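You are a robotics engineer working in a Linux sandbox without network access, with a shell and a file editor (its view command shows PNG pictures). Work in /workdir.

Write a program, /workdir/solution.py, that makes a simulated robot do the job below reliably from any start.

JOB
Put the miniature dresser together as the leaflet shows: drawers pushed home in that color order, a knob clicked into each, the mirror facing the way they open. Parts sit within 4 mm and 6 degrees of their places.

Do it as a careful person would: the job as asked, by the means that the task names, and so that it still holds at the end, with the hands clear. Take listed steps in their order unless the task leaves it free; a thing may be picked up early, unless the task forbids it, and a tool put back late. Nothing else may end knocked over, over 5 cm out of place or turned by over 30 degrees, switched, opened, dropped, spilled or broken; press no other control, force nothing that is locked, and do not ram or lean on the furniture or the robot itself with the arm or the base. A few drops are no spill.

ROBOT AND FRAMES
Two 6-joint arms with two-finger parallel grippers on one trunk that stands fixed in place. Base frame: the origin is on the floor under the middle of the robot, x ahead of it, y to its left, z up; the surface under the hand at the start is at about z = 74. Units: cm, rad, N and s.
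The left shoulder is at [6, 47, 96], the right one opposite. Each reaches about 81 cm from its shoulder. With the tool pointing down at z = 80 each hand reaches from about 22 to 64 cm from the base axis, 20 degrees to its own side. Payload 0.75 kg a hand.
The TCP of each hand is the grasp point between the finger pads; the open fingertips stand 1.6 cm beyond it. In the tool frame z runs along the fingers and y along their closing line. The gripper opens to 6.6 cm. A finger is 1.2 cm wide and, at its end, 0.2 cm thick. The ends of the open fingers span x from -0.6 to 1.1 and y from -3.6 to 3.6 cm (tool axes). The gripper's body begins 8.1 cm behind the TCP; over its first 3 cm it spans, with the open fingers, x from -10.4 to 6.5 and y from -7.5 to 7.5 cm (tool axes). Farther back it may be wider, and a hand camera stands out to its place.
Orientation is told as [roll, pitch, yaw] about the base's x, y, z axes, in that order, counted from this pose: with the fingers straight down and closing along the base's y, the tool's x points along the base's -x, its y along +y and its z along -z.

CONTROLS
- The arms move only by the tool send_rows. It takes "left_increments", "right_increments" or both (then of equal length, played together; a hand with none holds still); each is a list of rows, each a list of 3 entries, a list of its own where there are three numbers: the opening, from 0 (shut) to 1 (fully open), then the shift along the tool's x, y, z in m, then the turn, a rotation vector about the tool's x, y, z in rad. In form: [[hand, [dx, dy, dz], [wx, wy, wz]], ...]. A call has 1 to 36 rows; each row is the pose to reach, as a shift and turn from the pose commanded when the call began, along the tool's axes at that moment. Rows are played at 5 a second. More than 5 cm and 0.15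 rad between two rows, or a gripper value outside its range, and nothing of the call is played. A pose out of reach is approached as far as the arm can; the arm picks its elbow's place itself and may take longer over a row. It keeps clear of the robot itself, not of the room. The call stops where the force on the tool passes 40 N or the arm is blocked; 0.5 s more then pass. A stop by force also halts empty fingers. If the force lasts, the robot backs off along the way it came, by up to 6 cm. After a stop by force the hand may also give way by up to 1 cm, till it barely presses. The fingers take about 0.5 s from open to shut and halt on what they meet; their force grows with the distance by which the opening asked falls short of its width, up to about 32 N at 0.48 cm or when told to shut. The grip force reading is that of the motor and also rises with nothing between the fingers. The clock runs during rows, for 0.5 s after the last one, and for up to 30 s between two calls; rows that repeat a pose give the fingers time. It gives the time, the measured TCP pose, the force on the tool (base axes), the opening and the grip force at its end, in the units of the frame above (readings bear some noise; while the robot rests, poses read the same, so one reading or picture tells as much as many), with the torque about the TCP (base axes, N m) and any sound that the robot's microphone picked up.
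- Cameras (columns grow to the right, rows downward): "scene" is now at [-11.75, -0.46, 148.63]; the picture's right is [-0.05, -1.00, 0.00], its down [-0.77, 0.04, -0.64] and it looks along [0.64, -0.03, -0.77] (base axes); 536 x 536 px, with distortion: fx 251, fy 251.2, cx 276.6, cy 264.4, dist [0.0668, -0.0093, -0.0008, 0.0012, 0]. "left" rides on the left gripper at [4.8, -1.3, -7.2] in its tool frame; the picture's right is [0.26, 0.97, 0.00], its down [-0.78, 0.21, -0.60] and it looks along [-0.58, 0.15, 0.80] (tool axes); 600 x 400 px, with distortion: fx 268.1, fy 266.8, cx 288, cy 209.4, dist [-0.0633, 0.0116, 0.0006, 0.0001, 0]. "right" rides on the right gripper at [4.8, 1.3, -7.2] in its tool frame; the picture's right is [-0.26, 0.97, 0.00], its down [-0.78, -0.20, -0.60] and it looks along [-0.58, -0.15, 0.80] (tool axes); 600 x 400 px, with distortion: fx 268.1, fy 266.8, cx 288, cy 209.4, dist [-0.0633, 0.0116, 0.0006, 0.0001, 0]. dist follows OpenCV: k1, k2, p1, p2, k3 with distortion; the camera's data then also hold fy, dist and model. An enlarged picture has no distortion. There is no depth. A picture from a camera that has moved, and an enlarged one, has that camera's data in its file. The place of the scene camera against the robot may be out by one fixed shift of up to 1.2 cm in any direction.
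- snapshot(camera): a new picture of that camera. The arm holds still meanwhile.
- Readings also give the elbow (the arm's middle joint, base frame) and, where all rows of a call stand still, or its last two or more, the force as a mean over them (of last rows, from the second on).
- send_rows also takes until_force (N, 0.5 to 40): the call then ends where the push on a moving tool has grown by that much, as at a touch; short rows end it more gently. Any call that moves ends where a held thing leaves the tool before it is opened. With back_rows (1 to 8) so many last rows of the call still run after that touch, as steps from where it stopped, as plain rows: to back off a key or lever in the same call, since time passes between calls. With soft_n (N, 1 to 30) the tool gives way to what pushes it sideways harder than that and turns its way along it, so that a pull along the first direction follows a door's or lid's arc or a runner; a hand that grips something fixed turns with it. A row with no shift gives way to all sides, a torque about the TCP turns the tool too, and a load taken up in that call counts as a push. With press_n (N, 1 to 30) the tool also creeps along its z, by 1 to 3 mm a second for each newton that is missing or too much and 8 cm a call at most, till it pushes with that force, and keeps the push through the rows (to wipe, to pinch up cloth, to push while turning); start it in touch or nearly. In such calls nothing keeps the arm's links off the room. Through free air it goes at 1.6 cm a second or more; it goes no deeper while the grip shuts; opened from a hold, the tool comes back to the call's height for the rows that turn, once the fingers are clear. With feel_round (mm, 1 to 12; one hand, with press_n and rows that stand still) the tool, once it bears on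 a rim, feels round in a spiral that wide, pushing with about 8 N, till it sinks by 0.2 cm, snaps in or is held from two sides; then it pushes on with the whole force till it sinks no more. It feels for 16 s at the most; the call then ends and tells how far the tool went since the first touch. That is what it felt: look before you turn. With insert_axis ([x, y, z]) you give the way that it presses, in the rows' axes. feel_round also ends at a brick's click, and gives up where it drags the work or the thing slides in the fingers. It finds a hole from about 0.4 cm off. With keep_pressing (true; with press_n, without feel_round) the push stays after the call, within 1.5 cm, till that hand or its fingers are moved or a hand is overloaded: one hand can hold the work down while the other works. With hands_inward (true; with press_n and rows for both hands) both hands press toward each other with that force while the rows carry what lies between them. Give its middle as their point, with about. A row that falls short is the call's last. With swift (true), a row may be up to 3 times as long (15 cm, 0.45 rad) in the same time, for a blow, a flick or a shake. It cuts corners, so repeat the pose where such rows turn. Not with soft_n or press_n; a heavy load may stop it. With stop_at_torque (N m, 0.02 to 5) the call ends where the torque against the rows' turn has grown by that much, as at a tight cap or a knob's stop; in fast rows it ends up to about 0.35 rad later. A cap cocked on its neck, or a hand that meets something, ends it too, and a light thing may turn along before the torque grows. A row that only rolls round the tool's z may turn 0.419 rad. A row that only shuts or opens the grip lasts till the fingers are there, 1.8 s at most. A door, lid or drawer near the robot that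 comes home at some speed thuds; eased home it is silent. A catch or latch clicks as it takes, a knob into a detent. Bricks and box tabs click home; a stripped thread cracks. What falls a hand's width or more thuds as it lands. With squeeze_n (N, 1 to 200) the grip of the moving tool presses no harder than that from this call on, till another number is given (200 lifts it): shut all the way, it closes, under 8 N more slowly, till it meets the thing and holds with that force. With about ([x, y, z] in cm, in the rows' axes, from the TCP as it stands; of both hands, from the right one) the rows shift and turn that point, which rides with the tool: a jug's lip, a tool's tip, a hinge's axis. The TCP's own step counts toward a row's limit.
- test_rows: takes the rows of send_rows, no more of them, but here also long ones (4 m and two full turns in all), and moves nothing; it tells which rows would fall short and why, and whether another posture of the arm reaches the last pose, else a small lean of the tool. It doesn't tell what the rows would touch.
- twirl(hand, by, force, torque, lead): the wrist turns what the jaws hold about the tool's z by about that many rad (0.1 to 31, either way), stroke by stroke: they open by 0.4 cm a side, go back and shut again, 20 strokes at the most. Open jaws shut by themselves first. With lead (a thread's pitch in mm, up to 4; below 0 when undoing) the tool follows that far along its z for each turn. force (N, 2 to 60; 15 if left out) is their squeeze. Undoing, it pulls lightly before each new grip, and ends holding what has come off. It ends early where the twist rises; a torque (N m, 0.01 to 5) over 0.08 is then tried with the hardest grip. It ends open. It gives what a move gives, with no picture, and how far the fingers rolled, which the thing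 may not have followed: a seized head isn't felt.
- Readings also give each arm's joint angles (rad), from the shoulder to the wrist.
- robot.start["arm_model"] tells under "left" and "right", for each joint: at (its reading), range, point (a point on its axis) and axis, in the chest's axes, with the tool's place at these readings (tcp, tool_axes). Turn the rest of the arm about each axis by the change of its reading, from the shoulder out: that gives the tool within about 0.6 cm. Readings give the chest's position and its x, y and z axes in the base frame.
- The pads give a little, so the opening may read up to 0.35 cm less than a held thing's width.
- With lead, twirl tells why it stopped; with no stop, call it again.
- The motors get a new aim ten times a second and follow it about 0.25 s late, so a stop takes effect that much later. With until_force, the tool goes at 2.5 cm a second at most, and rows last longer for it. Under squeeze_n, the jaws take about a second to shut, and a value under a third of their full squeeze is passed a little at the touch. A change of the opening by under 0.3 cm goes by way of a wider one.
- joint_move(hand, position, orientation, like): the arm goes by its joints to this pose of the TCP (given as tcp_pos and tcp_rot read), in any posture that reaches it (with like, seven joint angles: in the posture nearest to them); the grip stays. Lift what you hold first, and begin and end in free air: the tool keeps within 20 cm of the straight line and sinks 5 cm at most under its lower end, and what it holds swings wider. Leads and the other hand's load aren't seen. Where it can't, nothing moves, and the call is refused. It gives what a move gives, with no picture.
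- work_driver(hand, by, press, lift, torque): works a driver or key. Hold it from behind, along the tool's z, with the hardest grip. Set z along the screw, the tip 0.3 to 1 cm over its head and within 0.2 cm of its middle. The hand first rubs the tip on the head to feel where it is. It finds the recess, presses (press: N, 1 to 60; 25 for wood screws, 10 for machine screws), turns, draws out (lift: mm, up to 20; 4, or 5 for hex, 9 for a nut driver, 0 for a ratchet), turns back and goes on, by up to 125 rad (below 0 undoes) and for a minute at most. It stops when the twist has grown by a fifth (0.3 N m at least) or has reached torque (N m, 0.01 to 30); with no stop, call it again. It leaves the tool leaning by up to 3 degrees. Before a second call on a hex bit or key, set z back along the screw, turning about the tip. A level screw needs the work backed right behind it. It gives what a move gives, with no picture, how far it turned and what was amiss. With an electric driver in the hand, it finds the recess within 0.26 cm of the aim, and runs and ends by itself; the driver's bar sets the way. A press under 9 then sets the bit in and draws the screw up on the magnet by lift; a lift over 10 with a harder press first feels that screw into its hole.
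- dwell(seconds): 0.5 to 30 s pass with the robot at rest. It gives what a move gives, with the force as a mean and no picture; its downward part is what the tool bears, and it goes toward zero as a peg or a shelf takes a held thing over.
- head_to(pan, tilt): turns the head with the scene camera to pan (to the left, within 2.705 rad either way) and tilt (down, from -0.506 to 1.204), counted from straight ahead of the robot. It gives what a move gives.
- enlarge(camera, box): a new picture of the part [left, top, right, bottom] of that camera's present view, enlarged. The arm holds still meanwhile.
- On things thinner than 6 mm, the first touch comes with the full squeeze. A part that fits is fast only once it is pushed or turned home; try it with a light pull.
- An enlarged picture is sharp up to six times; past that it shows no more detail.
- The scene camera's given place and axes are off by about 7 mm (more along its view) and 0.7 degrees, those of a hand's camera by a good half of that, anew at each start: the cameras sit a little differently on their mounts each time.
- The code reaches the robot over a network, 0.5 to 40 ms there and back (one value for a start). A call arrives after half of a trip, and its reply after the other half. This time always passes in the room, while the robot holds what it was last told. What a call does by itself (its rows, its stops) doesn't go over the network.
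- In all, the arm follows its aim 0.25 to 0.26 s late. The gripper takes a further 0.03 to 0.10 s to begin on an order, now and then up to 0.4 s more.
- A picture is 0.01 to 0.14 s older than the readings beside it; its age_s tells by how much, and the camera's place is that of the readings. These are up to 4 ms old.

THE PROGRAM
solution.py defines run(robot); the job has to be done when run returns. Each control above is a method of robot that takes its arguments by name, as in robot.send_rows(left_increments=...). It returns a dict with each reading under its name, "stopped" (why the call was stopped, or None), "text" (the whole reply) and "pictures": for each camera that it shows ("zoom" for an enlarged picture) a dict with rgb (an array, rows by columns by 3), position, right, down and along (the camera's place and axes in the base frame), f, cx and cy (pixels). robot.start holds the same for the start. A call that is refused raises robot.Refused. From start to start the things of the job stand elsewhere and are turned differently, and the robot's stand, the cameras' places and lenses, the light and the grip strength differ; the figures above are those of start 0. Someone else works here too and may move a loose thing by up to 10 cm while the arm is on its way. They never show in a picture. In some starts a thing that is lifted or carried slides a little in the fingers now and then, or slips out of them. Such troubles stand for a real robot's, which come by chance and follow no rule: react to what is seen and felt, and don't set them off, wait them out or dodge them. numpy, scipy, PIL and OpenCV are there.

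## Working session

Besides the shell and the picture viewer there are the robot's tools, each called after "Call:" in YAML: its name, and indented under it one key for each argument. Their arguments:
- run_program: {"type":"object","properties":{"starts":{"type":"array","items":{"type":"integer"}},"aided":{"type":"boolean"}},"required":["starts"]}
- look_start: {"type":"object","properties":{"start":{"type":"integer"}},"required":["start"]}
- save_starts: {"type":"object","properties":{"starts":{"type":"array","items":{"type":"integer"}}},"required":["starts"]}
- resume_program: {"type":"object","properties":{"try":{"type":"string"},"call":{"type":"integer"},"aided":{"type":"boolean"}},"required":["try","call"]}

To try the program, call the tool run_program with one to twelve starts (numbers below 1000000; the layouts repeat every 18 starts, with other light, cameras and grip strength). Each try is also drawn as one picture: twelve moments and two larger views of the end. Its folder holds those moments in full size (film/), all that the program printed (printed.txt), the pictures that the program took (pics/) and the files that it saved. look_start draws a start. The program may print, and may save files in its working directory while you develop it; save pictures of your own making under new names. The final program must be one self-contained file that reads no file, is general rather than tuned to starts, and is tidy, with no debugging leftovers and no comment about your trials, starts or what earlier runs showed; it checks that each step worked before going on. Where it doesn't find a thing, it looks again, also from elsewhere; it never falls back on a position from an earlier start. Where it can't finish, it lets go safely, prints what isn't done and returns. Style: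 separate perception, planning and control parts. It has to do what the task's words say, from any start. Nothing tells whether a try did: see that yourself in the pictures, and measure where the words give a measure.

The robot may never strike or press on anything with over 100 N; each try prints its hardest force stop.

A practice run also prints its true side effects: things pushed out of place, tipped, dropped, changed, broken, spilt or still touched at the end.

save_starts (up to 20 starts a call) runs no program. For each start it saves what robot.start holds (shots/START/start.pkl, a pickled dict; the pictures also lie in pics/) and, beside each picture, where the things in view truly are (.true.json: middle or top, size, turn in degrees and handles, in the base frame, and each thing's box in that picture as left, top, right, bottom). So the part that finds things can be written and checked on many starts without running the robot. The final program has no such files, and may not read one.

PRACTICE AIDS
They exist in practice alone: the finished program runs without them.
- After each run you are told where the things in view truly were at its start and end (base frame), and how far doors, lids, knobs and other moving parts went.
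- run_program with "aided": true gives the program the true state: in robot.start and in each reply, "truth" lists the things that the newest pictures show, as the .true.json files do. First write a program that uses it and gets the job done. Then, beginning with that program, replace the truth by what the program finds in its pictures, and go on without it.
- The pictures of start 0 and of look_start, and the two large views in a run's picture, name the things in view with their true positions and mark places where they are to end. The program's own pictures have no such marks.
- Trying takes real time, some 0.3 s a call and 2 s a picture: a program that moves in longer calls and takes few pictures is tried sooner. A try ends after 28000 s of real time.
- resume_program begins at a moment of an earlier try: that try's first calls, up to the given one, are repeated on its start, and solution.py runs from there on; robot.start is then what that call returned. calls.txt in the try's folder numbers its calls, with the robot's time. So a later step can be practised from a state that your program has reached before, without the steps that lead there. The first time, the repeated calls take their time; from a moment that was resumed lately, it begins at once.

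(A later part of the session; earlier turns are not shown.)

```bash
cd /workdir; sed -n 180,358p runs/024_start1/trace.txt | cut -c1-165
```

```text
== 9 fit the teal drawer  #334 t=532 real=1045
   plan teal left last=False from [48. 22. 84.] along [ 0.34 -0.04 -0.94] to [31. 32. 84.] along [-0.27  0.21 -0.94] cam [-0.75  0.56  0.34] 3.0s
   #336 look l 0.91/286 hand 0.04 0.3 | teal q0.96 0.06 0.2  2.2s 
   #339 fingers (0,) -> 3.99
   #342 look l 0.96/107 hand 0.07 0.2 | teal q0.95 0.19 1.0  1.3s 
   #344 fingers (5.8,) -> 5.78
   #346 look l 0.95/114 hand 0.05 0.2 | teal q0.96 0.11 0.2  1.1s 
   #350 survey missing [] moved [] 3.6s
   plan teal left last=True from [33. 28. 80.] along [ 0.46  0.62 -0.64] to [39.  2. 87.] along [ 0.64  0.02 -0.77] cam [-0.77 -0.02 -0.64] 0.5s
   #352 look l 0.88/185 hand 0.07 0.3 | teal q0.91 0.03 0.1  1.6s 
   #355 fingers (0,) -> 0.33
   #359 look l 0.81/310 0.82/486 hand 0.09 0.3 | teal q0.84 0.06 0.3 | carcass q0.85 0.23 0.6  2.9s 
        seen [-0.02 -0.06 11.76  0.77  0.26  0.23]
   #360 guide [ 0.01  0.11 10.16 -0.11  0.19 -0.12] [-3.8, 10.5, 1.1] w0.33
   #360 steer [ 0.01  0.11 10.16 -0.11  0.19 -0.12] [-3.8, 10.5, 1.1] w0.33
   #362 look l 0.78/361 0.82/455 hand 0.03 0.1 | teal q0.84 0.02 0.2 | carcass q0.80 0.09 0.7  2.8s 
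        seen [ 0.01  0.06 10.08 -0.13  0.19 -0.14]
   #366 steer [-0.01  0.21 10.19 -0.24 -0.35  0.02] [5.1, -12.3, -4.0] w0.33
   #368 steer [ 0.07  0.36  9.27  0.17 -0.78  0.95] [3.2, -9.2, -2.2] w0.33
   #369 guide [0.2  0.41 7.46 0.1  0.   0.15] [1.1, -7.0, -5.0] w0.33
   #371 look l 0.81/300 0.82/399 hand 0.04 0.2 | teal q0.86 0.02 0.3 | carcass q0.81 0.13 0.9  3.1s 
        seen [0.22 0.5  7.42 0.61 0.28 0.03]
   #372 guide [ 0.16  0.08  5.21 -0.13 -0.18  0.06] [-6.6, 11.1, 2.6] w0.33
   #374 look l 0.81/269 0.82/390 hand 0.03 0.1 | teal q0.86 0.01 0.2 | carcass q0.81 0.22 0.6  3.7s 
        seen [ 0.19  0.05  5.32 -0.56 -0.53  0.08]
   #375 fingers (2.2,) -> 2.21
   #379 look l 0.82/364 0.80/680 hand 0.04 0.3 | teal q0.81 1.27 11.7 | carcass q0.84 0.22 0.2  4.3s WIDE
   #384 look l 0.82/329 0.82/560 hand 0.05 0.5 | teal q0.95 0.25 0.7 | carcass q0.84 0.06 0.1  3.2s 
   #388 survey missing [] moved [] 3.5s
== 10 fit the blue drawer  #388 t=628 real=1222
   plan blue left last=False from [41. 14. 84.] along [-0.17 -0.01 -0.98] to [39. 20. 84.] along [-0.1   0.14 -0.98] cam [-0.55  0.81  0.17] 0.5s
   #390 look l 0.91/121 hand 0.06 0.0 | blue q0.95 0.03 0.0  1.2s 
   #394 fingers (0,) -> 3.99
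   #397 look l 0.93/126 hand 0.01 0.1 | blue q0.96 0.03 0.5  1.2s 
   #399 fingers (5.8,) -> 5.78
   #401 look l 0.91/135 hand 0.04 0.1 | blue q0.96 0.13 0.0  1.5s 
   #405 survey missing [] moved [] 3.8s
   plan blue left last=True from [40. 15. 79.] along [ 0.59  0.4  -0.71] to [39.  2. 82.] along [ 0.71  0.02 -0.71] cam [-0.71 -0.02 -0.71] 0.5s
   #407 look l 0.80/180 hand 0.05 0.3 | blue q0.79 0.07 0.2  1.2s 
   #410 fingers (0,) -> 0.33
   #415 look l 0.80/153 0.81/626 hand 0.07 0.2 | blue q0.82 0.02 0.5 | carcass q0.73 0.09 0.2  3.5s 
        seen [ 0.06  0.02 11.67  0.45  0.49 -0.09]
   #416 guide [-0.12  0.13 10.13 -0.07  0.34 -0.19] [0.1, 0.3, -6.5] w0.33
   #417 steer [-0.02  0.17 10.15 -0.12 -0.04 -0.27] [-0.5, -0.6, -7.0] w0.33
   #419 look l 0.75/182 0.81/615 hand 0.03 0.2 | blue q0.82 0.00 0.1 | carcass q0.73 0.01 0.2  2.9s 
        seen [ 0.01  0.16 10.13 -0.12 -0.14 -0.16]
   #419 steer [ 0.01  0.16 10.13 -0.12 -0.14 -0.16] [-0.5, -0.6, -7.0] w0.33
   #421 steer [ 0.11  0.4   9.25 -0.4  -0.58  0.27] [-0.9, 0.7, -7.1] w0.33
   #422 guide [ 0.09  0.23  7.58 -0.06 -0.07 -0.17] [-0.1, -2.4, -5.3] w0.33
   #424 look l 0.75/180 0.81/542 hand 0.05 0.1 | blue q0.77 0.06 1.5 | carcass q0.80 0.07 0.4  2.8s 
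        seen [ 0.05  0.45  7.56  1.37  0.25 -0.06]
   #425 guide [ 0.15  0.23  5.78  0.08 -0.3   0.04] [-6.0, 11.1, 4.1] w0.33
   #427 look l 0.78/132 0.79/508 hand 0.01 0.1 | blue q0.83 0.02 0.3 | carcass q0.77 0.05 0.4  3.3s 
        seen [ 0.14  0.2   5.76 -0.15 -0.42  0.01]
   #428 fingers (2.2,) -> 2.21
   #432 look l FAIL hand 0.00 0.0 | blue q0.00 0.00 0.0 | carcass q0.00 0.00 0.0  6.2s 
fit the blue drawer: the blue drawer is not where it was thought to be
== 10 fit the blue drawer  #432 t=692 real=1348 c50
   #438 survey missing [] moved [] 4.1s
   #441 look l 0.87/135 0.76/804 hand 0.03 0.3 | blue q0.78 1.29 11.2 | carcass q0.83 0.07 0.2  6.2s WIDE
   #446 look l 0.87/219 0.81/641 hand 0.04 0.1 | blue q0.96 0.69 1.2 | carcass q0.88 0.32 1.2  3.4s 
   #451 look l 0.84/254 0.82/622 hand 0.02 0.1 | blue q0.91 0.26 0.8 | carcass q0.86 0.03 0.1  3.2s 
   #455 survey missing [] moved [] 4.2s
== 11 fit the cream drawer's knob  #455 t=736 real=1434
   plan knob right last=True from [ 29. -17.  77.] along [ 0.12 -0.12 -0.98] to [39. -4. 94.] along [ 0.98  0.11 -0.16] cam [ 0.19 -0.37  0.91] 2.0s
   #457 look r 0.86/274 hand 0.10 0.4 | knob q0.87 0.02 0.3  1.3s 
   #460 fingers (0,) -> 1.55
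   #465 look l 0.93/208 hand 0.14 0.2 | carcass q0.88 0.11 0.2  1.8s 
   #468 fingers (0,) -> 2.31
   #471 look r 0.86/369 0.78/408 hand 0.12 0.3 | knob q0.81 0.03 0.1 | carcass q0.82 0.16 0.5 | cream q0.87 0.08 0.4  3.7s 
        seen [-0.05 -0.07  2.46  0.66  0.52  0.12]
   #472 guide [-0.03 -0.03  1.2   0.1   0.12  0.2 ] [-3.3, -9.2, 1.6] w1.55
   #472 steer [-0.03 -0.03  1.2   0.1   0.12  0.2 ] [-3.3, -9.2, 1.6] w1.55
   #474 look r 0.82/302 0.79/372 hand 0.11 0.1 | knob q0.78 0.00 0.0 | carcass q0.83 0.11 0.3 | cream q0.82 0.04 0.1  3.2s 
        seen [ 0.06 -0.07  1.22  0.05  0.19  0.25]
   #474 steer [ 0.06 -0.07  1.22  0.05  0.19  0.25] [-3.3, -9.2, 1.6] w1.55
   #475 steer [-0.01  0.02  0.97  0.05  0.07  0.27] [-3.0, -8.5, 1.8] w1.55
   #477 steer [-0.   -0.01  0.75 -0.48 -0.6  -0.45] [-2.7, -7.6, 1.6] w1.55
   #478 guide [-0.   -0.06  0.04  0.12 -0.1   0.21] [-4.5, -8.9, 1.9] w1.55
   #480 look r 0.75/305 0.81/321 hand 0.04 0.1 | knob q0.77 0.02 0.2 | carcass q0.84 0.11 0.3 | cream q0.78 0.08 0.1  3.3s 
        seen [ 0.01  0.01  0.14  0.17 -0.13 -0.04]
   #481 guide [-0.12 -0.07  0.02  0.11  0.16  0.26] [-7.6, -9.6, 2.7] w1.55
   #482 TEXT heard: snap
   #482 guide [-0.11 -0.07 -0.17  0.2  -0.05  0.26] [-9.0, -13.9, 4.3] w1.55
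   #483 guide [-0.05  0.01 -0.11  0.16  0.14 -0.08] [3.4, 10.0, -4.9] w1.55
   #484 fingers (3.4,) -> 3.37
   #486 fingers (4.2,) -> 4.22
   #492 survey missing [] moved [] 3.7s
== 12 fit the green drawer's knob  #492 t=794 real=1564
   plan knob right last=True from [ 37. -42.  77.] along [-0.24  0.24 -0.94] to [39. -4. 90.] along [ 0.93  0.36 -0.13] cam [ 0.38 -0.85  0.36] 9.2s
   #494 look r 0.90/168 hand 0.08 0.2 | knob q0.83 0.12 0.1  1.5s 
   #497 fingers (0,) -> 1.55
   #501 look l 0.94/177 hand 0.09 0.2 | carcass q0.87 0.11 0.2  1.8s 
   #504 fingers (0,) -> 2.34
   #507 look r 0.86/440 0.72/668 hand 0.15 0.1 | knob q0.77 0.11 0.4 | carcass q0.72 0.10 0.4 | green q0.88 0.18 0.5  4.1s 
        seen [ 0.11 -0.06  2.45 -0.28  0.72  0.34]
   #508 guide [-0.02  0.07  1.22  0.02  0.39  0.26] [-4.0, -7.0, 2.3] w1.55
   #508 steer [-0.02  0.07  1.22  0.02  0.39  0.26] [-4.0, -7.0, 2.3] w1.55
   #510 look r 0.86/392 0.71/631 hand 0.12 0.2 | knob q0.76 0.03 0.1 | carcass q0.72 0.08 0.3 | green q0.88 0.01 0.5  3.6s 
        seen [ 0.06  0.12  1.28 -0.52  0.44  0.21]
   #514 steer [ 0.01 -0.09  1.3  -0.99  1.06  0.37] [0.8, 2.9, 1.1] w1.55
   #516 steer [ 0.08 -0.    1.04 -0.91  0.91 -0.2 ] [-0.5, 1.9, 0.9] w1.55
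   #518 steer [-0.01  0.03  0.68 -1.13  1.71 -0.38] [0.1, 1.3, 4.5] w1.55
   #519 guide [-0.03 -0.03  0.07  0.06  0.29  0.34] [-3.5, -8.4, 3.9] w1.55
   #521 look r 0.85/377 0.68/601 hand 0.07 0.2 | knob q0.78 0.02 0.5 | carcass q0.73 0.08 0.3 | green q0.77 0.10 0.4  3.4s 
        seen [-0.    0.06  0.21  0.75  0.21 -0.12]
   #522 TEXT heard: snap
   #522 guide [ 0.01 -0.15 -0.09 -0.05  0.2   0.03] [-5.8, -6.1, 2.5] w1.55
   #523 guide [ 0.    0.01 -0.03 -0.    0.02  0.09] [4.4, 9.4, -8.0] w1.55
   #524 fingers (3.4,) -> 3.37
   #526 fingers (4.2,) -> 4.22
   #532 survey missing [] moved [] 3.4s
== 13 fit the teal drawer's knob  #532 t=866 real=1720
   plan knob right last=True from [ 29. -30.  77.] along [-0.45  0.46 -0.77] to [39. -4. 86.] along [ 0.76  0.03 -0.64] cam [0.64 0.02 0.76] 8.1s
   #534 look r 0.88/314 hand 0.03 0.3 | knob q0.87 0.01 0.0  2.8s 
   #537 fingers (0,) -> 1.55
   #541 look l 0.94/173 hand 0.07 0.1 | carcass q0.87 0.09 0.2  1.6s 
   #544 fingers (0,) -> 2.31
   #547 look r 0.79/535 0.65/603 hand 0.19 0.2 | knob q0.88 0.16 0.1 | carcass q0.64 0.19 0.5 | teal q0.86 0.06 0.3  4.2s 
        seen [ 0.03 -0.01  2.58 -0.19  0.13  0.13]
   #548 guide [-0.06  0.05  1.16  0.25  0.1  -0.13] [-4.5, -8.6, 2.2] w1.55
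   #550 steer [-0.01 -0.09  1.2  -0.15 -0.4   0.05] [-3.9, -8.4, 2.2] w1.55
   #552 look r 0.81/441 0.64/519 hand 0.21 0.4 | knob q0.87 0.01 0.1 | carcass q0.59 0.07 0.4 | teal q0.80 0.01 0.2  3.5s 
        seen [ 0.14 -0.18  1.32 -0.54 -0.27  0.53]
   #555 steer [-0.07  0.03  1.23 -0.77 -0.28  0.2 ] [-2.2, -4.1, 2.2] w1.55
   #557 steer [-0.07  0.17  0.94 -0.01 -1.53 -0.07] [-2.3, -3.4, 4.2] w1.55
   #559 steer [ 0.05 -0.03  0.74  0.1  -2.81  0.32] [-5.3, -10.5, 1.0] w1.55
   #560 guide [-0.57 -0.38  0.69 -0.13  0.9   0.34] [-5.8, -7.3, 0.2] w1.55
   #562 look r 0.82/449 0.66/502 hand 0.10 0.5 | knob q0.89 0.01 0.0 | carcass q0.61 0.15 0.6 | teal q0.82 0.07 0.5  3.7s 
        seen [-0.53 -0.43  0.78 -0.03  0.7   0.08]
   #563 guide [ 0.02  0.03  1.75  0.04  0.13 -0.17] [5.6, 10.3, -5.2] w1.55
   #565 look r 0.82/499 0.66/531 hand 0.06 0.2 | knob q0.88 0.02 0.1 | carcass q0.64 0.09 0.7 | teal q0.84 0.06 0.2  4.1s 
        seen [-0.05  0.03  1.76  0.14  0.02 -0.05]
   #566 guide [ 0.02  0.04  1.11 -0.06 -0.01  0.04] [-4.9, -9.7, 2.0] w1.55
   #568 steer [ 0.03 -0.05  1.23 -1.08 -0.98  0.12] [-4.2, -10.0, 1.7] w1.55
   #570 steer [ 0.   -0.11  0.95 -0.09 -1.06  0.09] [-4.7, -10.0, 2.7] w1.55
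   #571 steer [ 0.   -0.    0.76  0.68 -1.19 -0.07] [-3.6, -6.4, 2.3] w1.55
   #572 guide [-0.3  -0.28  0.63 -0.26  0.42  0.41] [-9.1, -13.4, 3.7] w1.55
   #574 look r 0.82/471 0.68/485 hand 0.12 0.2 | knob q0.88 0.07 2.2 | carcass q0.66 0.12 0.9 | teal q0.89 0.09 0.1  4.3s 
        seen [-0.16 -0.15  0.7   1.85  0.09  0.38]
   #575 guide [-0.08 -0.    1.82  0.03  0.13 -0.09] [4.7, 10.8, -5.0] w1.55
   #577 look r 0.81/524 0.68/487 hand 0.05 0.3 | knob q0.89 0.02 0.3 | carcass q0.66 0.11 1.0 | teal q0.86 0.05 0.1  4.0s 
        seen [-0.07 -0.01  1.8   0.22  0.15  0.01]
   #578 guide [0.02 0.1  1.14 0.09 0.05 0.08] [-5.0, -9.9, 1.4] w1.55
   #580 steer [ 0.03  0.05  1.18 -0.27 -0.41  0.02] [-4.8, -9.5, 2.0] w1.55
   #582 steer [ 0.    0.12  0.95  0.08 -1.4  -0.03] [-5.1, -9.4, 1.8] w1.55
   #583 steer [-0.01  0.17  0.77  0.52 -2.21 -0.06] [-4.5, -10.4, 3.1] w1.55
   #584 guide [-0.53 -0.22  0.72 -0.07  0.88  0.24] [-6.6, -6.6, 1.5] w1.55
   #586 look r 0.80/487 0.67/429 hand 0.11 0.3 | knob q0.86 0.01 0.1 | carcass q0.67 0.08 1.1 | teal q0.91 0.01 0.2  5.7s 
        seen [-0.49 -0.15  0.81 -0.2   0.89  0.3 ]
   #587 guide [-0.05  0.01  1.72  0.28  0.33  0.06] [4.9, 10.5, -4.6] w1.55
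   #589 look r 0.82/505 0.68/485 hand 0.04 0.2 | knob q0.88 0.01 0.1 | carcass q0.67 0.11 1.1 | teal q0.85 0.01 0.1  5.9s 
        seen [-0.11 -0.04  1.7   0.14  0.33 -0.04]
   #593 steer [-0.02 -0.14  1.15  2.43  0.3   0.47] [-0.2, -2.0, 1.7] w1.55
   #595 steer [ 0.01 -0.15  1.05  3.1  -0.07  0.24] [-0.5, -1.1, 2.9] w1.55
   #597 steer [-0.07 -0.22  0.75  1.44 -5.76  0.15] [-3.7, -8.8, 1.2] w1.55
   #598 guide [-0.64 -0.53  0.63 -0.05  0.63  0.06] [-5.8, -1.4, -0.3] w1.55
   #600 look r 0.79/455 0.69/441 hand 0.16 0.2 | knob q0.87 0.01 0.1 | carcass q0.67 0.09 1.1 | teal q0.91 0.02 0.1  6.7s 
        seen [-0.62 -0.45  0.82 -0.26  0.56  0.16]
   #601 guide [-0.02  0.01  1.73  0.32  0.19  0.14] [5.2, 11.7, -5.1] w1.55
   #603 look r 0.82/505 0.69/484 hand 0.05 0.3 | knob q0.87 0.01 0.2 | carcass q0.68 0.11 1.1 | teal q0.86 0.02 0.1  6.9s 
        seen [-0.06 -0.04  1.69  0.05  0.35  0.06]
   #605 steer [ 0.12 -0.01  1.21  2.09 -0.29  0.04] [1.7, 2.0, 4.0] w1.55
   #607 steer [ 0.21 -0.07  0.97  3.12 -0.06  0.81] [1.2, -1.2, 2.2] w1.55
   #609 steer [ 0.09 -0.07  0.82  1.35 -5.75 -0.16] [-5.0, -11.0, 2.2] w1.55
   #610 guide [-0.49 -0.43  0.68 -0.08  0.69  0.21] [-4.4, -1.8, 0.1] w1.55
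   #612 look r 0.80/465 0.67/436 hand 0.11 0.4 | knob q0.89 0.01 0.1 | carcass q0.66 0.09 1.1 | teal q0.91 0.01 0.1  6.6s 
        seen [-0.45 -0.35  0.81 -0.46  0.52  0.3 ]
   #613 guide [-0.07  0.05  1.68  0.3   0.05  0.01] [5.7, 12.0, -5.4] w1.55
   #615 look r 0.81/504 0.68/487 hand 0.05 0.2 | knob q0.88 0.01 0.1 | carcass q0.66 0.10 1.1 | teal q0.86 0.01 0.0  6.6s 
        seen [-0.09  0.01  1.71  0.23  0.16 -0.  ]
   #619 steer [-0.04 -0.08  1.19  0.97 -3.17  0.17] [-4.1, -10.2, 1.6] w1.55
   #621 steer [-0.19 -0.04  0.92  0.81 -5.62  0.17] [-4.3, -11.6, 2.1] w1.55
   #623 steer [-0.05 -0.04  0.76  1.02 -7.87  0.06] [-4.6, -12.0, 1.6] w1.55
   #624 guide [-0.71 -0.48  0.67  0.08  0.54  0.22] [-3.6, -1.8, 0.2] w1.55
   #626 look r 0.78/458 0.68/439 hand 0.14 0.3 | knob q0.87 0.01 0.1 | carcass q0.67 0.09 1.1 | teal q0.89 0.02 0.1  5.3s 
        seen [-0.7  -0.4   0.82 -0.22  0.43  0.33]
   #627 guide [-0.08  0.08  1.65  0.13  0.19  0.18] [5.8, 10.5, -4.9] w1.55
fit the teal drawer's knob: the knob does not go in
```

```bash
cd /workdir; cat dev/ld.py dev/sh.py; sed -n 359,446p runs/024_start1/trace.txt | cut -c1-150 | grep -v "look"; python dev/sh.py 024_start1 1 1.2 565 574 586
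```

```text
# offline: loads all of src + tail; helpers to load logged looks/surveys/checkpoints
import glob,sys,json,os
for _f in sorted(glob.glob('/workdir/src/*.py'))+['/workdir/dev/tail.py']:
    _s=open(_f).read()
    if _f.endswith('tail.py'): _s=_s[:_s.index('def wrap_method')]
    exec(compile(_s,_f,'exec'))
print=_print
def rd(r): return sorted(glob.glob('/workdir/runs/'+r+'*'))[0]
def ck(r,k): return loads(pickle.load(open(f'{rd(r)}/c{k:02d}.pk','rb'))[1])
class Replay:
    def __init__(s,pics): s.pics=[dict(p,rgb=cv2.imdecode(p['rgb'],1)) for p in pics]
    def snapshot(s,camera): return {'pictures':{camera:s.pics.pop(0)}}
    def enlarge(s,camera,box): return {'pictures':{'zoom':s.pics.pop(0)}}
def lk(r,n):
    "-> job, arm, freedoms, args, kwargs, truth; job.worker.eyes.look(arm,freedoms,*args,**kwargs) replays it"
    global _ROBOT
    b,pics,truth=pickle.load(open(f'{rd(r)}/l{n:04d}.pk','rb')); _ROBOT=Replay(pics); return (*loads(b),truth)
def sv(r,n):
    "-> job, view, truth"
    b,pics,truth=pickle.load(open(f'{rd(r)}/s{n:04d}.pk','rb')); job=loads(b); E=job.worker.eyes
    return job,View(Replay(pics).pics[0],E.camera,E.palette),truth
def sheet(ims,cols,out='/workdir/v/a.png',sc=1):
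    H=max(i.shape[0] for i in ims); W=max(i.shape[1] for i in ims)
    ims=[cv2.copyMakeBorder(i,0,H-i.shape[0],0,W-i.shape[1],0) for i in ims]
    while len(ims)%cols: ims.append(np.zeros((H,W,3),np.uint8))
    im=np.vstack([np.hstack(ims[i:i+cols]) for i in range(0,len(ims),cols)])
    cv2.imwrite(out,cv2.resize(im,None,fx=sc,fy=sc,interpolation=cv2.INTER_AREA))
TOPPED=CARCASS
Scene.cluttered=np.zeros(Scene.CELLS.shape[:2],bool); Scene.clutter=[]
# usage: sh.py RUN cols scale n1 n2 ...  -> v/a.png of logged overlays
import sys,glob,cv2,numpy as np
d=sorted(glob.glob('/workdir/runs/'+sys.argv[1]+'*'))[0]; cols=int(sys.argv[2]); sc=float(sys.argv[3]); ims=[]
for n in sys.argv[4:]:
    i=cv2.imread(glob.glob(f'{d}/?{int(n):04d}.jpg')[0]); cv2.putText(i,n,(5,22),0,.8,(0,255,255),2); ims.append(i)
H=max(i.shape[0] for i in ims); W=max(i.shape[1] for i in ims)
ims=[cv2.copyMakeBorder(i,0,H-i.shape[0],0,W-i.shape[1],0) for i in ims]
while len(ims)%cols: ims.append(np.zeros((H,W,3),np.uint8))
cv2.imwrite('/workdir/v/a.png',cv2.resize(np.vstack([np.hstack(ims[i:i+cols]) for i in range(0,len(ims),cols)]),None,fx=sc,fy=sc,interpolation=cv2.INTER_AREA))
== 13 fit the teal drawer's knob  #627 t=1000 real=2133 c51
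   #628 fingers (4.2,) -> 4.22
   #637 survey missing [] moved [('carcass', 0.5)] 3.1s
   plan knob right last=True from [ 27. -42. 110.] along [ 0.01 -0.03 -1.  ] to [39. -4. 86.] along [ 0.73  0.02 -0.69] cam [0.69 0.03 0.73] 1.6s
   #644 fingers (0,) -> 2.31
        seen [-0.08 -0.01  2.48  0.02  0.11  0.37]
   #648 guide [-0.08  0.08  1.14  0.41 -0.08  0.22] [-5.6, -10.0, 2.7] w1.55
   #650 steer [ 0.06 -0.06  1.25 -0.47 -0.63  0.36] [-3.8, -9.5, 0.9] w1.55
        seen [ 0.14 -0.09  1.34 -0.64 -0.4   0.37]
   #653 steer [ 0.02  0.07  1.21 -0.49 -0.5   0.14] [-4.0, -8.5, 2.4] w1.55
   #655 steer [-0.13  0.03  0.95 -0.14 -1.32 -0.07] [-3.7, -6.7, 1.6] w1.55
   #657 steer [ 0.06  0.07  0.65  0.42 -3.24  0.11] [-4.9, -11.0, 1.4] w1.55
   #658 guide [-0.21 -0.29  0.59 -0.2   0.13  0.28] [-7.7, -6.9, 2.8] w1.55
        seen [-0.16 -0.12  0.72  2.77 -0.46  0.14]
   #661 guide [-0.05 -0.04  1.69 -0.01 -0.03 -0.16] [5.3, 10.8, -4.4] w1.55
        seen [-0.01 -0.04  1.69  0.25 -0.06  0.07]
   #667 steer [-0.03 -0.14  1.36  3.02  2.29  0.02] [3.9, 9.4, -3.7] w1.55
   #669 steer [ 0.02 -0.07  0.99  1.49 -4.07  0.17] [-4.8, -11.6, 1.8] w1.55
   #671 steer [ 0.02  0.02  0.7   1.21 -7.54  0.3 ] [-4.8, -12.3, 2.1] w1.55
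   #672 guide [-0.46 -0.48  0.66 -0.1   0.5   0.14] [-6.0, -5.3, -0.2] w1.55
        seen [-0.5  -0.46  0.79 -0.83  0.46  0.41]
   #675 guide [ 0.05 -0.01  1.67  0.06  0.05  0.  ] [5.5, 12.0, -3.9] w1.55
        seen [ 0.08  0.05  1.7   0.09  0.13 -0.03]
   #681 steer [-0.    0.12  1.21  2.65  0.25 -0.18] [2.6, 2.1, 2.8] w1.55
   #683 steer [-0.07  0.12  1.1   1.2  -4.48 -0.26] [-4.7, -12.1, 2.2] w1.55
   #685 steer [-0.13  0.15  0.73  1.2  -7.86  0.06] [-4.7, -12.2, 1.2] w1.55
   #686 guide [-0.52 -0.28  0.67 -0.15  0.36 -0.13] [-5.1, -2.5, 0.4] w1.55
        seen [-0.54 -0.23  0.8  -0.63  0.46 -0.07]
   #689 guide [0.05 0.08 1.71 0.16 0.19 0.05] [4.8, 10.3, -4.6] w1.55
        seen [0.07 0.08 1.72 0.13 0.18 0.2 ]
   #692 guide [ 0.02  0.02  1.16  0.06  0.09 -0.15] [-5.8, -9.9, 1.7] w1.55
   #694 steer [-0.02 -0.13  1.2  -0.37 -0.68 -0.81] [-3.0, -7.2, 1.7] w1.55
   #696 steer [-0.06 -0.22  0.98 -0.56  0.23 -0.37] [-3.1, -3.7, 1.8] w1.55
   #698 steer [-0.07 -0.07  0.69 -0.17  0.91  0.07] [-4.3, -5.5, 1.0] w1.55
   #699 guide [-0.04 -0.06  0.11  0.15 -0.04  0.14] [-7.2, -12.2, 3.3] w1.55
        seen [-0.06 -0.06  0.12  0.02  0.04 -0.04]
   #702 guide [-0.07 -0.06  0.1  -0.09  0.04 -0.05] [-9.1, -13.2, 2.4] w1.55
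   #703 TEXT heard: snap
   #703 guide [-0.04 -0.05 -0.06 -0.19 -0.12 -0.02] [-11.5, -17.3, 3.7] w1.55
   #704 guide [ 0.03 -0.02 -0.02  0.1   0.12  0.  ] [6.8, 11.8, -4.8] w1.55
   #705 fingers (3.4,) -> 3.37
   #707 fingers (4.2,) -> 4.22
   #713 survey missing [] moved [('carcass', 0.5)] 3.8s
== 14 fit the blue drawer's knob  #713 t=1118 real=2454
   plan knob right last=True from [ 39. -32.  77.] along [-0.46  0.18 -0.87] to [40. -4. 81.] along [ 0.86  0.02 -0.5 ] cam [-0.5  -0.01 -0.86] 7.8s
   #718 fingers (0,) -> 1.58
   #725 fingers (0,) -> 2.31
        seen [-0.04 -0.1   2.71  0.75  1.8   0.14]
   #729 guide [-0.03  0.    1.16 -0.14  0.05  0.05] [-3.5, -9.7, 2.7] w1.55
   #730 steer [ 0.02 -0.06  1.18 -0.4  -0.32 -0.11] [-4.3, -9.7, 3.2] w1.55
        seen [ 0.12 -0.09  1.24 -0.39 -0.26  0.02]
   #734 steer [-0.   -0.07  1.24 -0.79 -0.47  0.09] [-4.0, -9.3, 3.2] w1.55
   #736 steer [-0.27  0.17  0.95 -0.5  -0.14 -0.34] [-3.3, -9.3, 3.8] w1.55
   #738 steer [-0.01  0.05  0.76  0.79 -0.64  0.06] [-2.7, -6.8, 3.9] w1.55
   #739 guide [-0.21 -0.2   0.65  0.03  0.4   0.5 ] [-8.1, -9.0, 5.1] w1.55
        seen [-0.14 -0.13  0.71  1.81  0.39  0.38]
   #742 guide [-0.07  0.06  1.75  0.16  0.12 -0.11] [3.1, 9.3, -8.1] w1.55
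        seen [ 0.02  0.09  1.78  0.75 -0.47 -0.25]
   #745 guide [ 0.    0.17  1.16  0.14 -0.01  0.19] [-0.7, -1.9, -6.3] w1.55
   #747 steer [-0.03 -0.01  1.27 -0.6  -0.35 -0.25] [0.0, 0.7, -4.4] w1.55
   #749 steer [-0.01  0.04  1.02 -0.85 -0.13 -0.1 ] [-1.5, -0.5, -4.1] w1.55
   #751 steer [-0.06 -0.07  0.7  -1.26  0.28 -0.05] [-1.2, -1.1, -5.0] w1.55
   #752 guide [-0.05  0.    0.14  0.02  0.04  0.25] [-5.8, -11.1, 3.1] w1.55
        seen [-0.02  0.    0.11  0.08 -0.08  0.22]
   #755 TEXT heard: snap
   #755 guide [-0.   -0.01 -0.03  0.17  0.05  0.5 ] [-9.2, -12.8, 5.6] w1.55
   #756 guide [ 0.   -0.   -0.02 -0.04  0.25  0.2 ] [3.1, 12.0, -7.1] w1.55
   #757 fingers (3.4,) -> 3.37
   #759 fingers (4.2,) -> 4.22
   #765 survey missing [] moved [] 3.4s
== 15 fit the mirror  #765 t=1200 real=2646
```

View /workdir/v/a.png

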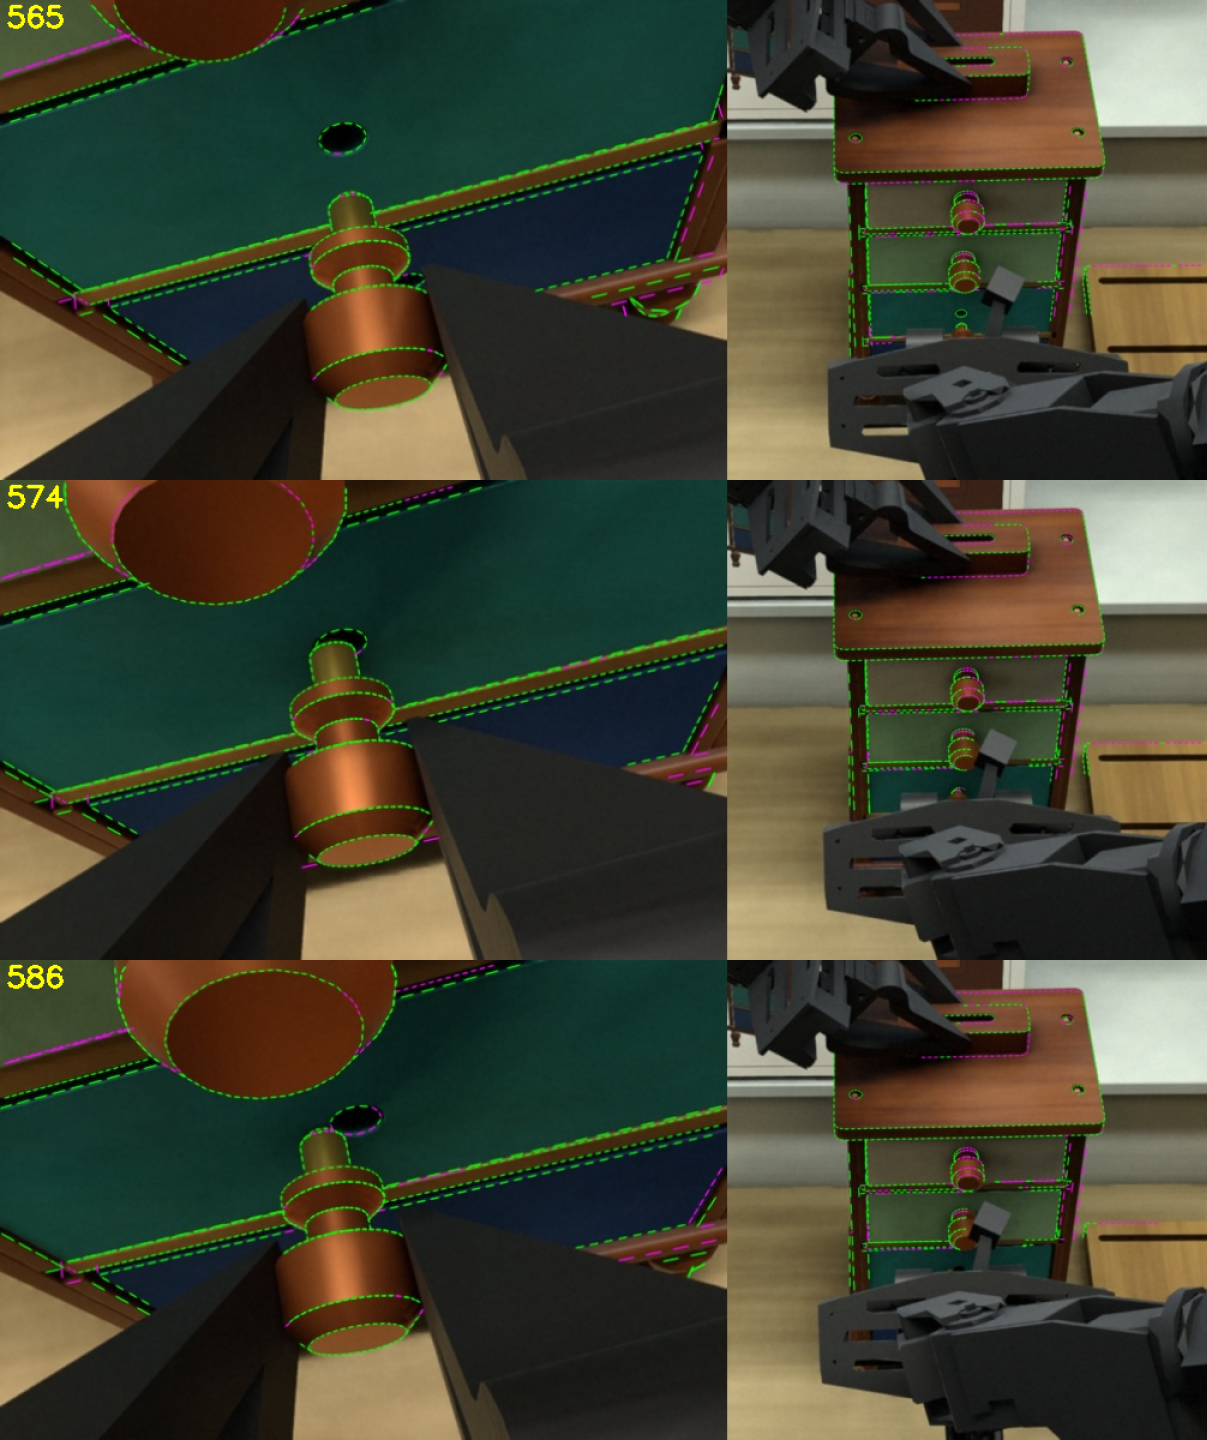

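```bash
cd /workdir; sed -n '177,212p;332,345p;384,410p;447,513p' runs/024_start2/trace.txt | cut -c1-150; python dev/sh.py 024_start2 2 0.75 337 348 570 673 685 820
```

```text
== 9 fit the teal drawer  #311 t=487 real=991
   plan teal left last=False from [51. 16. 84.] along [ 0.01 -0.   -1.  ] to [28. -4. 84.] along [ 0.  0. -1.] cam [0.7  0.72 0.  ] 1.4s
   #313 look l 0.92/168 hand 0.11 0.1 | teal q0.97 0.04 0.2  1.8s 
   #316 fingers (0,) -> 3.98
   #320 look l 0.91/177 hand 0.17 0.1 | teal q0.97 0.04 0.3  1.2s 
   #322 fingers (5.8,) -> 5.78
   #324 look l 0.92/171 hand 0.04 0.1 | teal q0.97 0.06 0.2  1.3s 
   #328 survey missing [] moved [] 4.2s
   plan teal right last=True from [26. -8. 80.] along [-0.55  0.54 -0.64] to [39. -5. 87.] along [ 0.64 -0.   -0.77] cam [-0.77  0.   -0.64] 0.4s
   #330 look r 0.90/155 hand 0.03 0.2 | teal q0.87 0.04 0.0  1.4s 
   #333 fingers (0,) -> 0.30
   #337 look r FAIL hand 0.00 0.0 | teal q0.00 0.00 0.0 | carcass q0.00 0.00 0.0  4.9s 
fit the teal drawer: the teal and its seat are not where they were thought to be
== 9 fit the teal drawer  #337 t=536 real=1073 c50
   #344 survey missing [] moved [] 3.7s
   plan teal right last=True from [ 26. -41. 110.] along [-0.   -0.03 -1.  ] to [39. -5. 87.] along [ 0.64 -0.   -0.77] cam [-0.77  0.   -0.64] 0.1s
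   #348 look r 0.67/305 0.84/477 hand 0.06 0.3 | teal q0.49 0.58 8.1 | carcass q0.87 0.27 0.9  4.7s WIDE
        seen [-0.07  0.92 11.26  8.26 -0.07 -1.39]
   #349 guide [-0.04  0.18 10.24  0.05  0.14  0.14] [-5.7, -10.2, 0.5] w0.30
   #350 steer [-0.04  0.27 10.18 -0.11 -0.22  0.23] [-5.3, -10.5, 0.3] w0.30
   #352 look r 0.87/335 0.84/478 hand 0.06 0.2 | teal q0.86 0.62 6.9 | carcass q0.88 0.02 0.9  3.8s WIDE
        seen [-0.04  0.75 10.21  6.6  -0.31  1.55]
   #353 guide [-0.12  0.35 10.22  0.22  0.09  0.03] [-1.1, 0.5, -6.6] w0.30
   #354 steer [-0.01  0.31 10.11 -0.29  0.08  0.04] [0.5, 2.7, -6.6] w0.30
   #356 steer [-0.1   0.3   9.13 -0.   -0.06  0.33] [-6.7, -10.7, 0.7] w0.30
   #357 guide [-0.08  0.28  7.65  0.22  0.15  0.02] [-6.3, -10.3, 0.2] w0.30
   #359 look r 0.88/344 0.86/448 hand 0.03 0.1 | teal q0.89 0.02 0.1 | carcass q0.90 0.15 0.5  2.9s 
        seen [-0.07  0.32  7.72 -0.09  0.04  0.13]
   #360 guide [-0.13  0.09  4.86 -0.1   0.04  0.13] [-8.3, -11.2, 0.9] w0.30
   #362 look r 0.88/326 0.83/475 hand 0.05 0.0 | teal q0.82 0.02 0.3 | carcass q0.89 0.14 0.3  3.1s 
        seen [-0.17  0.03  4.9  -0.66  0.45  0.09]
   #363 fingers (2.2,) -> 2.21
   #367 look r 0.84/308 0.82/550 hand 0.06 0.2 | teal q0.85 0.89 8.5 | carcass q0.85 0.06 0.1  4.1s WIDE
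   #372 look r 0.84/257 0.80/437 hand 0.03 0.1 | teal q0.93 0.06 0.5 | carcass q0.86 0.18 0.6  3.0s 
   #377 look r 0.85/257 0.81/429 hand 0.02 0.1 | teal q0.93 0.26 0.4 | carcass q0.87 0.01 0.1  2.7s 
   #381 survey missing [] moved [] 3.2s
== 13 fit the teal drawer's knob  #568 t=872 real=1847
   plan knob right last=True from [ 29. -25.  77.] along [ 0.36 -0.35 -0.87] to [39.  0. 85.] along [ 0.86  0.01 -0.5 ] cam [0.5  0.   0.86] 2.0s
   #570 look r 0.87/201 hand 0.08 0.4 | knob q0.82 0.01 0.2  1.3s 
   #572 fingers (0,) -> 0.00
fit the teal drawer's knob: the fingers missed the knob
== 13 fit the teal drawer's knob  #572 t=881 real=1861 c51
   #574 fingers (3.4,) -> 3.39
   #580 survey missing [] moved [('knob', 11.0)] 4.9s
   plan knob right last=True from [ 54. -28.  77.] along [ 0.77 -0.   -0.64] to [39.  0. 86.] along [ 0.64 -0.28 -0.71] cam [0.76 0.25 0.59] 12.8s
   #582 look r 0.93/76 hand 0.12 0.1 | knob q0.77 0.14 0.2  1.2s 
   #585 fingers (0,) -> 1.55
   #590 look l 0.93/144 hand 0.04 0.2 | carcass q0.88 0.12 0.2  1.9s 
   #593 fingers (0,) -> 2.30
   #596 look r 0.79/473 0.70/356 hand 0.42 1.3 | knob q0.89 0.07 0.2 | carcass q0.66 0.57 1.2 | teal q0.88 0.10 0.6  3.4s 
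== 14 fit the blue drawer's knob  #645 t=989 real=2134
   plan knob right last=True from [ 29. -16.  76.] along [-0.02  0.13 -0.99] to [40. -1. 81.] along [ 0.33  0.87 -0.36] cam [ 0.94 -0.31  0.13] 2.9s
   #647 look r 0.76/141 hand 0.25 0.7 | knob q0.58 0.29 5.1  1.2s 
   #650 fingers (0,) -> 1.55
   #654 look l 0.94/128 hand 0.03 0.3 | carcass q0.89 0.13 0.1  2.2s 
   #657 fingers (0,) -> 2.30
   #660 look r 0.81/396 0.71/617 hand 0.21 0.6 | knob q0.75 0.21 12.2 | carcass q0.64 0.21 0.3 | blue q0.61 0.04 0.1  4.6s 
        seen [  0.03  -0.46   2.67 -11.88  -0.02   0.15]
   #661 guide [-0.15 -0.01  1.27 -0.44 -0.22  0.04] [-8.3, -5.0, 5.0] w1.55
   #662 steer [-0.05  0.03  1.21 -0.29 -0.18 -0.08] [-6.0, -4.6, 3.1] w1.55
   #664 look r 0.76/74 0.71/589 hand 0.13 0.0 | knob q0.68 0.01 0.0 | carcass q0.60 0.06 0.3 | blue q0.63 0.03 0.0  3.2s 
        seen [-0.09  0.02  1.34 -0.12 -0.3  -0.1 ]
   #666 steer [ 0.07  0.01  1.21 -0.07  0.23 -0.56] [-5.8, -3.0, 3.6] w1.55
   #668 steer [-0.1  -0.01  1.07 -0.17 -0.08  0.12] [-6.2, -4.8, 3.1] w1.55
   #670 steer [-0.    0.04  0.66 -0.57  0.34  0.26] [-7.2, -5.0, 4.7] w1.55
   #671 guide [-0.    0.08  0.36  0.17 -0.26  0.04] [-10.9, -8.9, 5.0] w1.55
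   #673 look r FAIL hand 0.00 0.0 | knob q0.00 0.00 0.0 | carcass q0.00 0.00 0.0 | blue q0.00 0.00 0.0  3.7s 
   #674 guide [ 0.04 -0.06  1.65 -0.41 -0.2  -0.06] [7.1, 5.3, -8.7] w1.55
   #676 look r 0.80/154 0.71/600 hand 0.07 0.1 | knob q0.69 0.01 0.5 | carcass q0.64 0.08 0.4 | blue q0.85 0.11 0.2  3.2s 
        seen [ 0.05 -0.03  1.58 -1.07 -0.16  0.04]
   #678 steer [-0.03  0.03  1.25 -2.81  1.36  0.19] [5.9, 3.7, -8.0] w1.55
   #680 steer [ 0.07 -0.04  1.02 -3.53  0.97  0.28] [4.1, 2.6, -7.1] w1.55
   #682 steer [ 0.09  0.02  0.79 -4.6   2.12  0.16] [2.9, 0.8, -4.7] w1.55
   #683 guide [ 0.04  0.14  0.27  0.21 -0.54 -0.03] [-11.0, -8.2, 7.0] w1.55
   #685 look r FAIL hand 0.00 0.0 | knob q0.00 0.00 0.0 | carcass q0.00 0.00 0.0 | blue q0.00 0.00 0.0  4.0s 
   #686 guide [-0.01 -0.02  1.64  0.14  0.04  0.14] [7.6, 6.0, -8.0] w1.55
   #688 look r 0.80/149 0.70/601 hand 0.06 0.0 | knob q0.70 0.01 0.1 | carcass q0.64 0.08 0.4 | blue q0.56 0.04 0.0  3.0s 
== 14 fit the blue drawer's knob  #731 t=1086 real=2446 c52
   #732 fingers (4.2,) -> 4.22
   #742 survey missing [] moved [] 4.1s
   plan knob right last=False from [ 26. -41. 110.] along [ 0.   -0.03 -1.  ] to [ 49. -49.  76.] along [ 0.06  0.07 -1.  ] cam [-0.49 -0.87 -0.09] 0.
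   #745 look r 0.78/109 hand 0.06 0.3 | knob q0.82 0.12 0.8  1.3s 
   #747 fingers (3.4,) -> 3.34
   #749 look r 0.65/99 hand 0.05 0.1 | knob q0.65 0.20 1.5  1.4s 
   #753 survey missing [] moved [] 3.6s
   plan knob right last=False from [ 49. -49.  76.] along [-0.06 -0.11 -0.99] to [ 29. -12.  76.] along [-0.11  0.06 -0.99] cam [ 0.86 -0.49 -0.13] 16
   #755 look r 0.82/103 hand 0.13 0.4 | knob q0.66 0.22 1.5  1.4s 
   #758 fingers (0,) -> 1.55
   #762 look r 0.92/51 hand 0.00 0.0 | knob q0.86 0.21 11.2  1.1s 
   #764 fingers (3.4,) -> 3.34
   #766 look r 0.89/48 hand 0.05 0.0 | knob q0.84 0.06 0.2  1.2s 
   #770 survey missing [] moved [] 3.3s
   plan knob right last=True from [ 30. -12.  76.] along [-0.4   0.22 -0.89] to [40. -0. 81.] along [ 0.64  0.3  -0.71] cam [ 0.77 -0.24  0.59] 3.6s
   #772 look r 0.85/71 hand 0.05 0.1 | knob q0.88 0.07 0.5  1.3s 
   #775 fingers (0,) -> 1.55
   #780 look l 0.92/135 hand 0.04 0.2 | carcass q0.84 0.08 0.1  2.0s 
   #783 fingers (0,) -> 2.30
   #786 look r 0.81/411 0.71/554 hand 0.23 0.7 | knob q0.90 0.03 0.7 | carcass q0.63 0.15 0.5 | blue q0.75 0.07 0.6  3.4s 
        seen [ 0.05  0.05  2.72 -0.85  0.46  0.31]
   #787 guide [-0.05  0.06  1.31 -0.13  0.06  0.03] [-5.0, -8.7, 2.6] w1.55
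   #789 steer [-0.07  0.11  1.25  0.08  0.51 -0.21] [-3.9, -6.7, 3.2] w1.55
   #791 look r 0.74/355 0.70/545 hand 0.14 0.3 | knob q0.86 0.01 0.2 | carcass q0.58 0.06 0.1 | blue q-1.00 0.03 0.3  3.2s 
        seen [-0.18  0.12  1.33  0.04  0.37 -0.07]
   #793 steer [-0.05  0.08  1.22 -0.06 -0.35  0.16] [-3.6, -3.7, 1.9] w1.55
   #795 steer [-0.03 -0.03  0.95 -0.49 -0.43 -0.16] [-2.3, -2.5, 3.9] w1.55
   #797 steer [-0.02  0.05  0.71  0.16 -1.09 -0.35] [-2.0, -2.4, 1.0] w1.55
   #798 guide [-0.01  0.06  0.12  0.24 -0.11 -0.08] [-6.1, -8.4, 4.0] w1.55
   #800 look r 0.78/364 0.69/476 hand 0.03 0.5 | knob q0.89 0.00 0.1 | carcass q0.58 0.08 0.2 | blue q-1.00 0.03 0.3  3.2s 
        seen [-0.01  0.13  0.11  0.4  -0.04 -0.37]
   #801 TEXT heard: snap
   #801 guide [ 0.04  0.12 -0.07  0.16  0.13  0.21] [-8.9, -11.8, 5.3] w1.55
   #802 guide [ 0.04  0.1  -0.05  0.25  0.07 -0.11] [3.7, 8.7, -8.1] w1.55
   #803 fingers (3.4,) -> 3.34
   #805 fingers (4.2,) -> 4.21
   #811 survey missing [] moved [] 3.9s
== 15 fit the mirror  #811 t=1238 real=2729
   plan mirror right last=True from [ 34. -29.  81.] along [-0.    0.77 -0.64] to [ 48.  -1. 105.] along [-0.02  0.77 -0.64] cam [-0.01  0.64  0.77] 0
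   #813 look r 0.92/146 hand 0.17 0.3 | mirror q0.79 0.15 0.6  1.4s 
   #816 fingers (0,) -> 0.67
   #820 look r 0.92/56 0.77/776 hand 0.13 0.2 | mirror q0.62 0.99 2.6 | carcass q0.70 0.21 0.1  5.5s WIDE
        seen [-0.13 -0.08  2.03  0.69  2.19  0.66]
   #822 steer [ 0.01 -0.05  1.59 -0.06  0.01  0.  ] [-13.6, -12.0, -6.1] w0.67
   #824 steer [ 0.   -0.04  1.21 -0.34 -0.37 -0.16] [-15.4, -11.2, -7.0] w0.67
   #826 steer [-0.03 -0.05  1.21 -0.01 -0.39  0.48] [-15.6, -10.8, -6.1] w0.67
   #827 guide [-0.08  0.06  1.21  0.61  0.66  0.18] [15.3, 10.9, 8.6] w0.67
   #829 look r 0.90/63 0.75/793 hand 0.05 0.1 | mirror q0.64 0.02 0.2 | carcass q0.66 0.10 0.1  3.5s 
        seen [-0.06 -0.01  1.27  0.81  0.47  0.27]
   #830 guide [ 0.09  0.05  1.9   0.06 -0.4   0.1 ] [-17.0, -10.9, -7.6] w0.67
   #832 look r 0.93/64 0.75/784 hand 0.03 0.1 | mirror q0.61 0.02 0.3 | carcass q0.69 0.08 0.2  3.4s 
        seen [ 0.09  0.05  1.87  0.14 -0.34 -0.22]
   #833 steer [-0.03  0.05  1.59 -0.41 -0.6   0.11] [-17.2, -11.2, -8.6] w0.67
   #835 steer [ 0.05  0.01  1.41 -0.74 -0.87  0.21] [-14.7, -9.1, -4.3] w0.67
   #837 steer [ 0.03  0.07  1.25 -1.02 -1.03  0.42] [-13.3, -9.9, -4.4] w0.67
   #838 guide [ 0.05  0.11  0.57  0.11  0.44 -0.19] [17.2, 12.6, 4.6] w0.67
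   #840 look r 0.91/67 0.78/792 hand 0.03 0.2 | mirror q0.69 0.04 0.2 | carcass q0.71 0.08 0.1  3.5s 
        seen [ 0.07  0.16  0.56  0.07  0.13 -0.11]
   #841 guide [ 0.01  0.1  -0.05  0.51  0.46 -0.14] [16.6, 10.0, 5.4] w0.67
   #842 guide [ 0.07  0.09 -0.06  0.22  0.07  0.13] [-13.4, -9.3, -4.2] w0.67
   #844 look r 0.92/70 0.81/786 hand 0.05 0.1 | mirror q0.74 0.02 0.3 | carcass q0.75 0.05 0.1  3.5s 
        seen [ 0.04  0.15 -0.06  0.17  0.31  0.33]
   #845 fingers (2.6,) -> 2.58
   #850 survey missing [] moved [] 3.5s
The dresser is together.
== end #850 t=1285 real=2839
```

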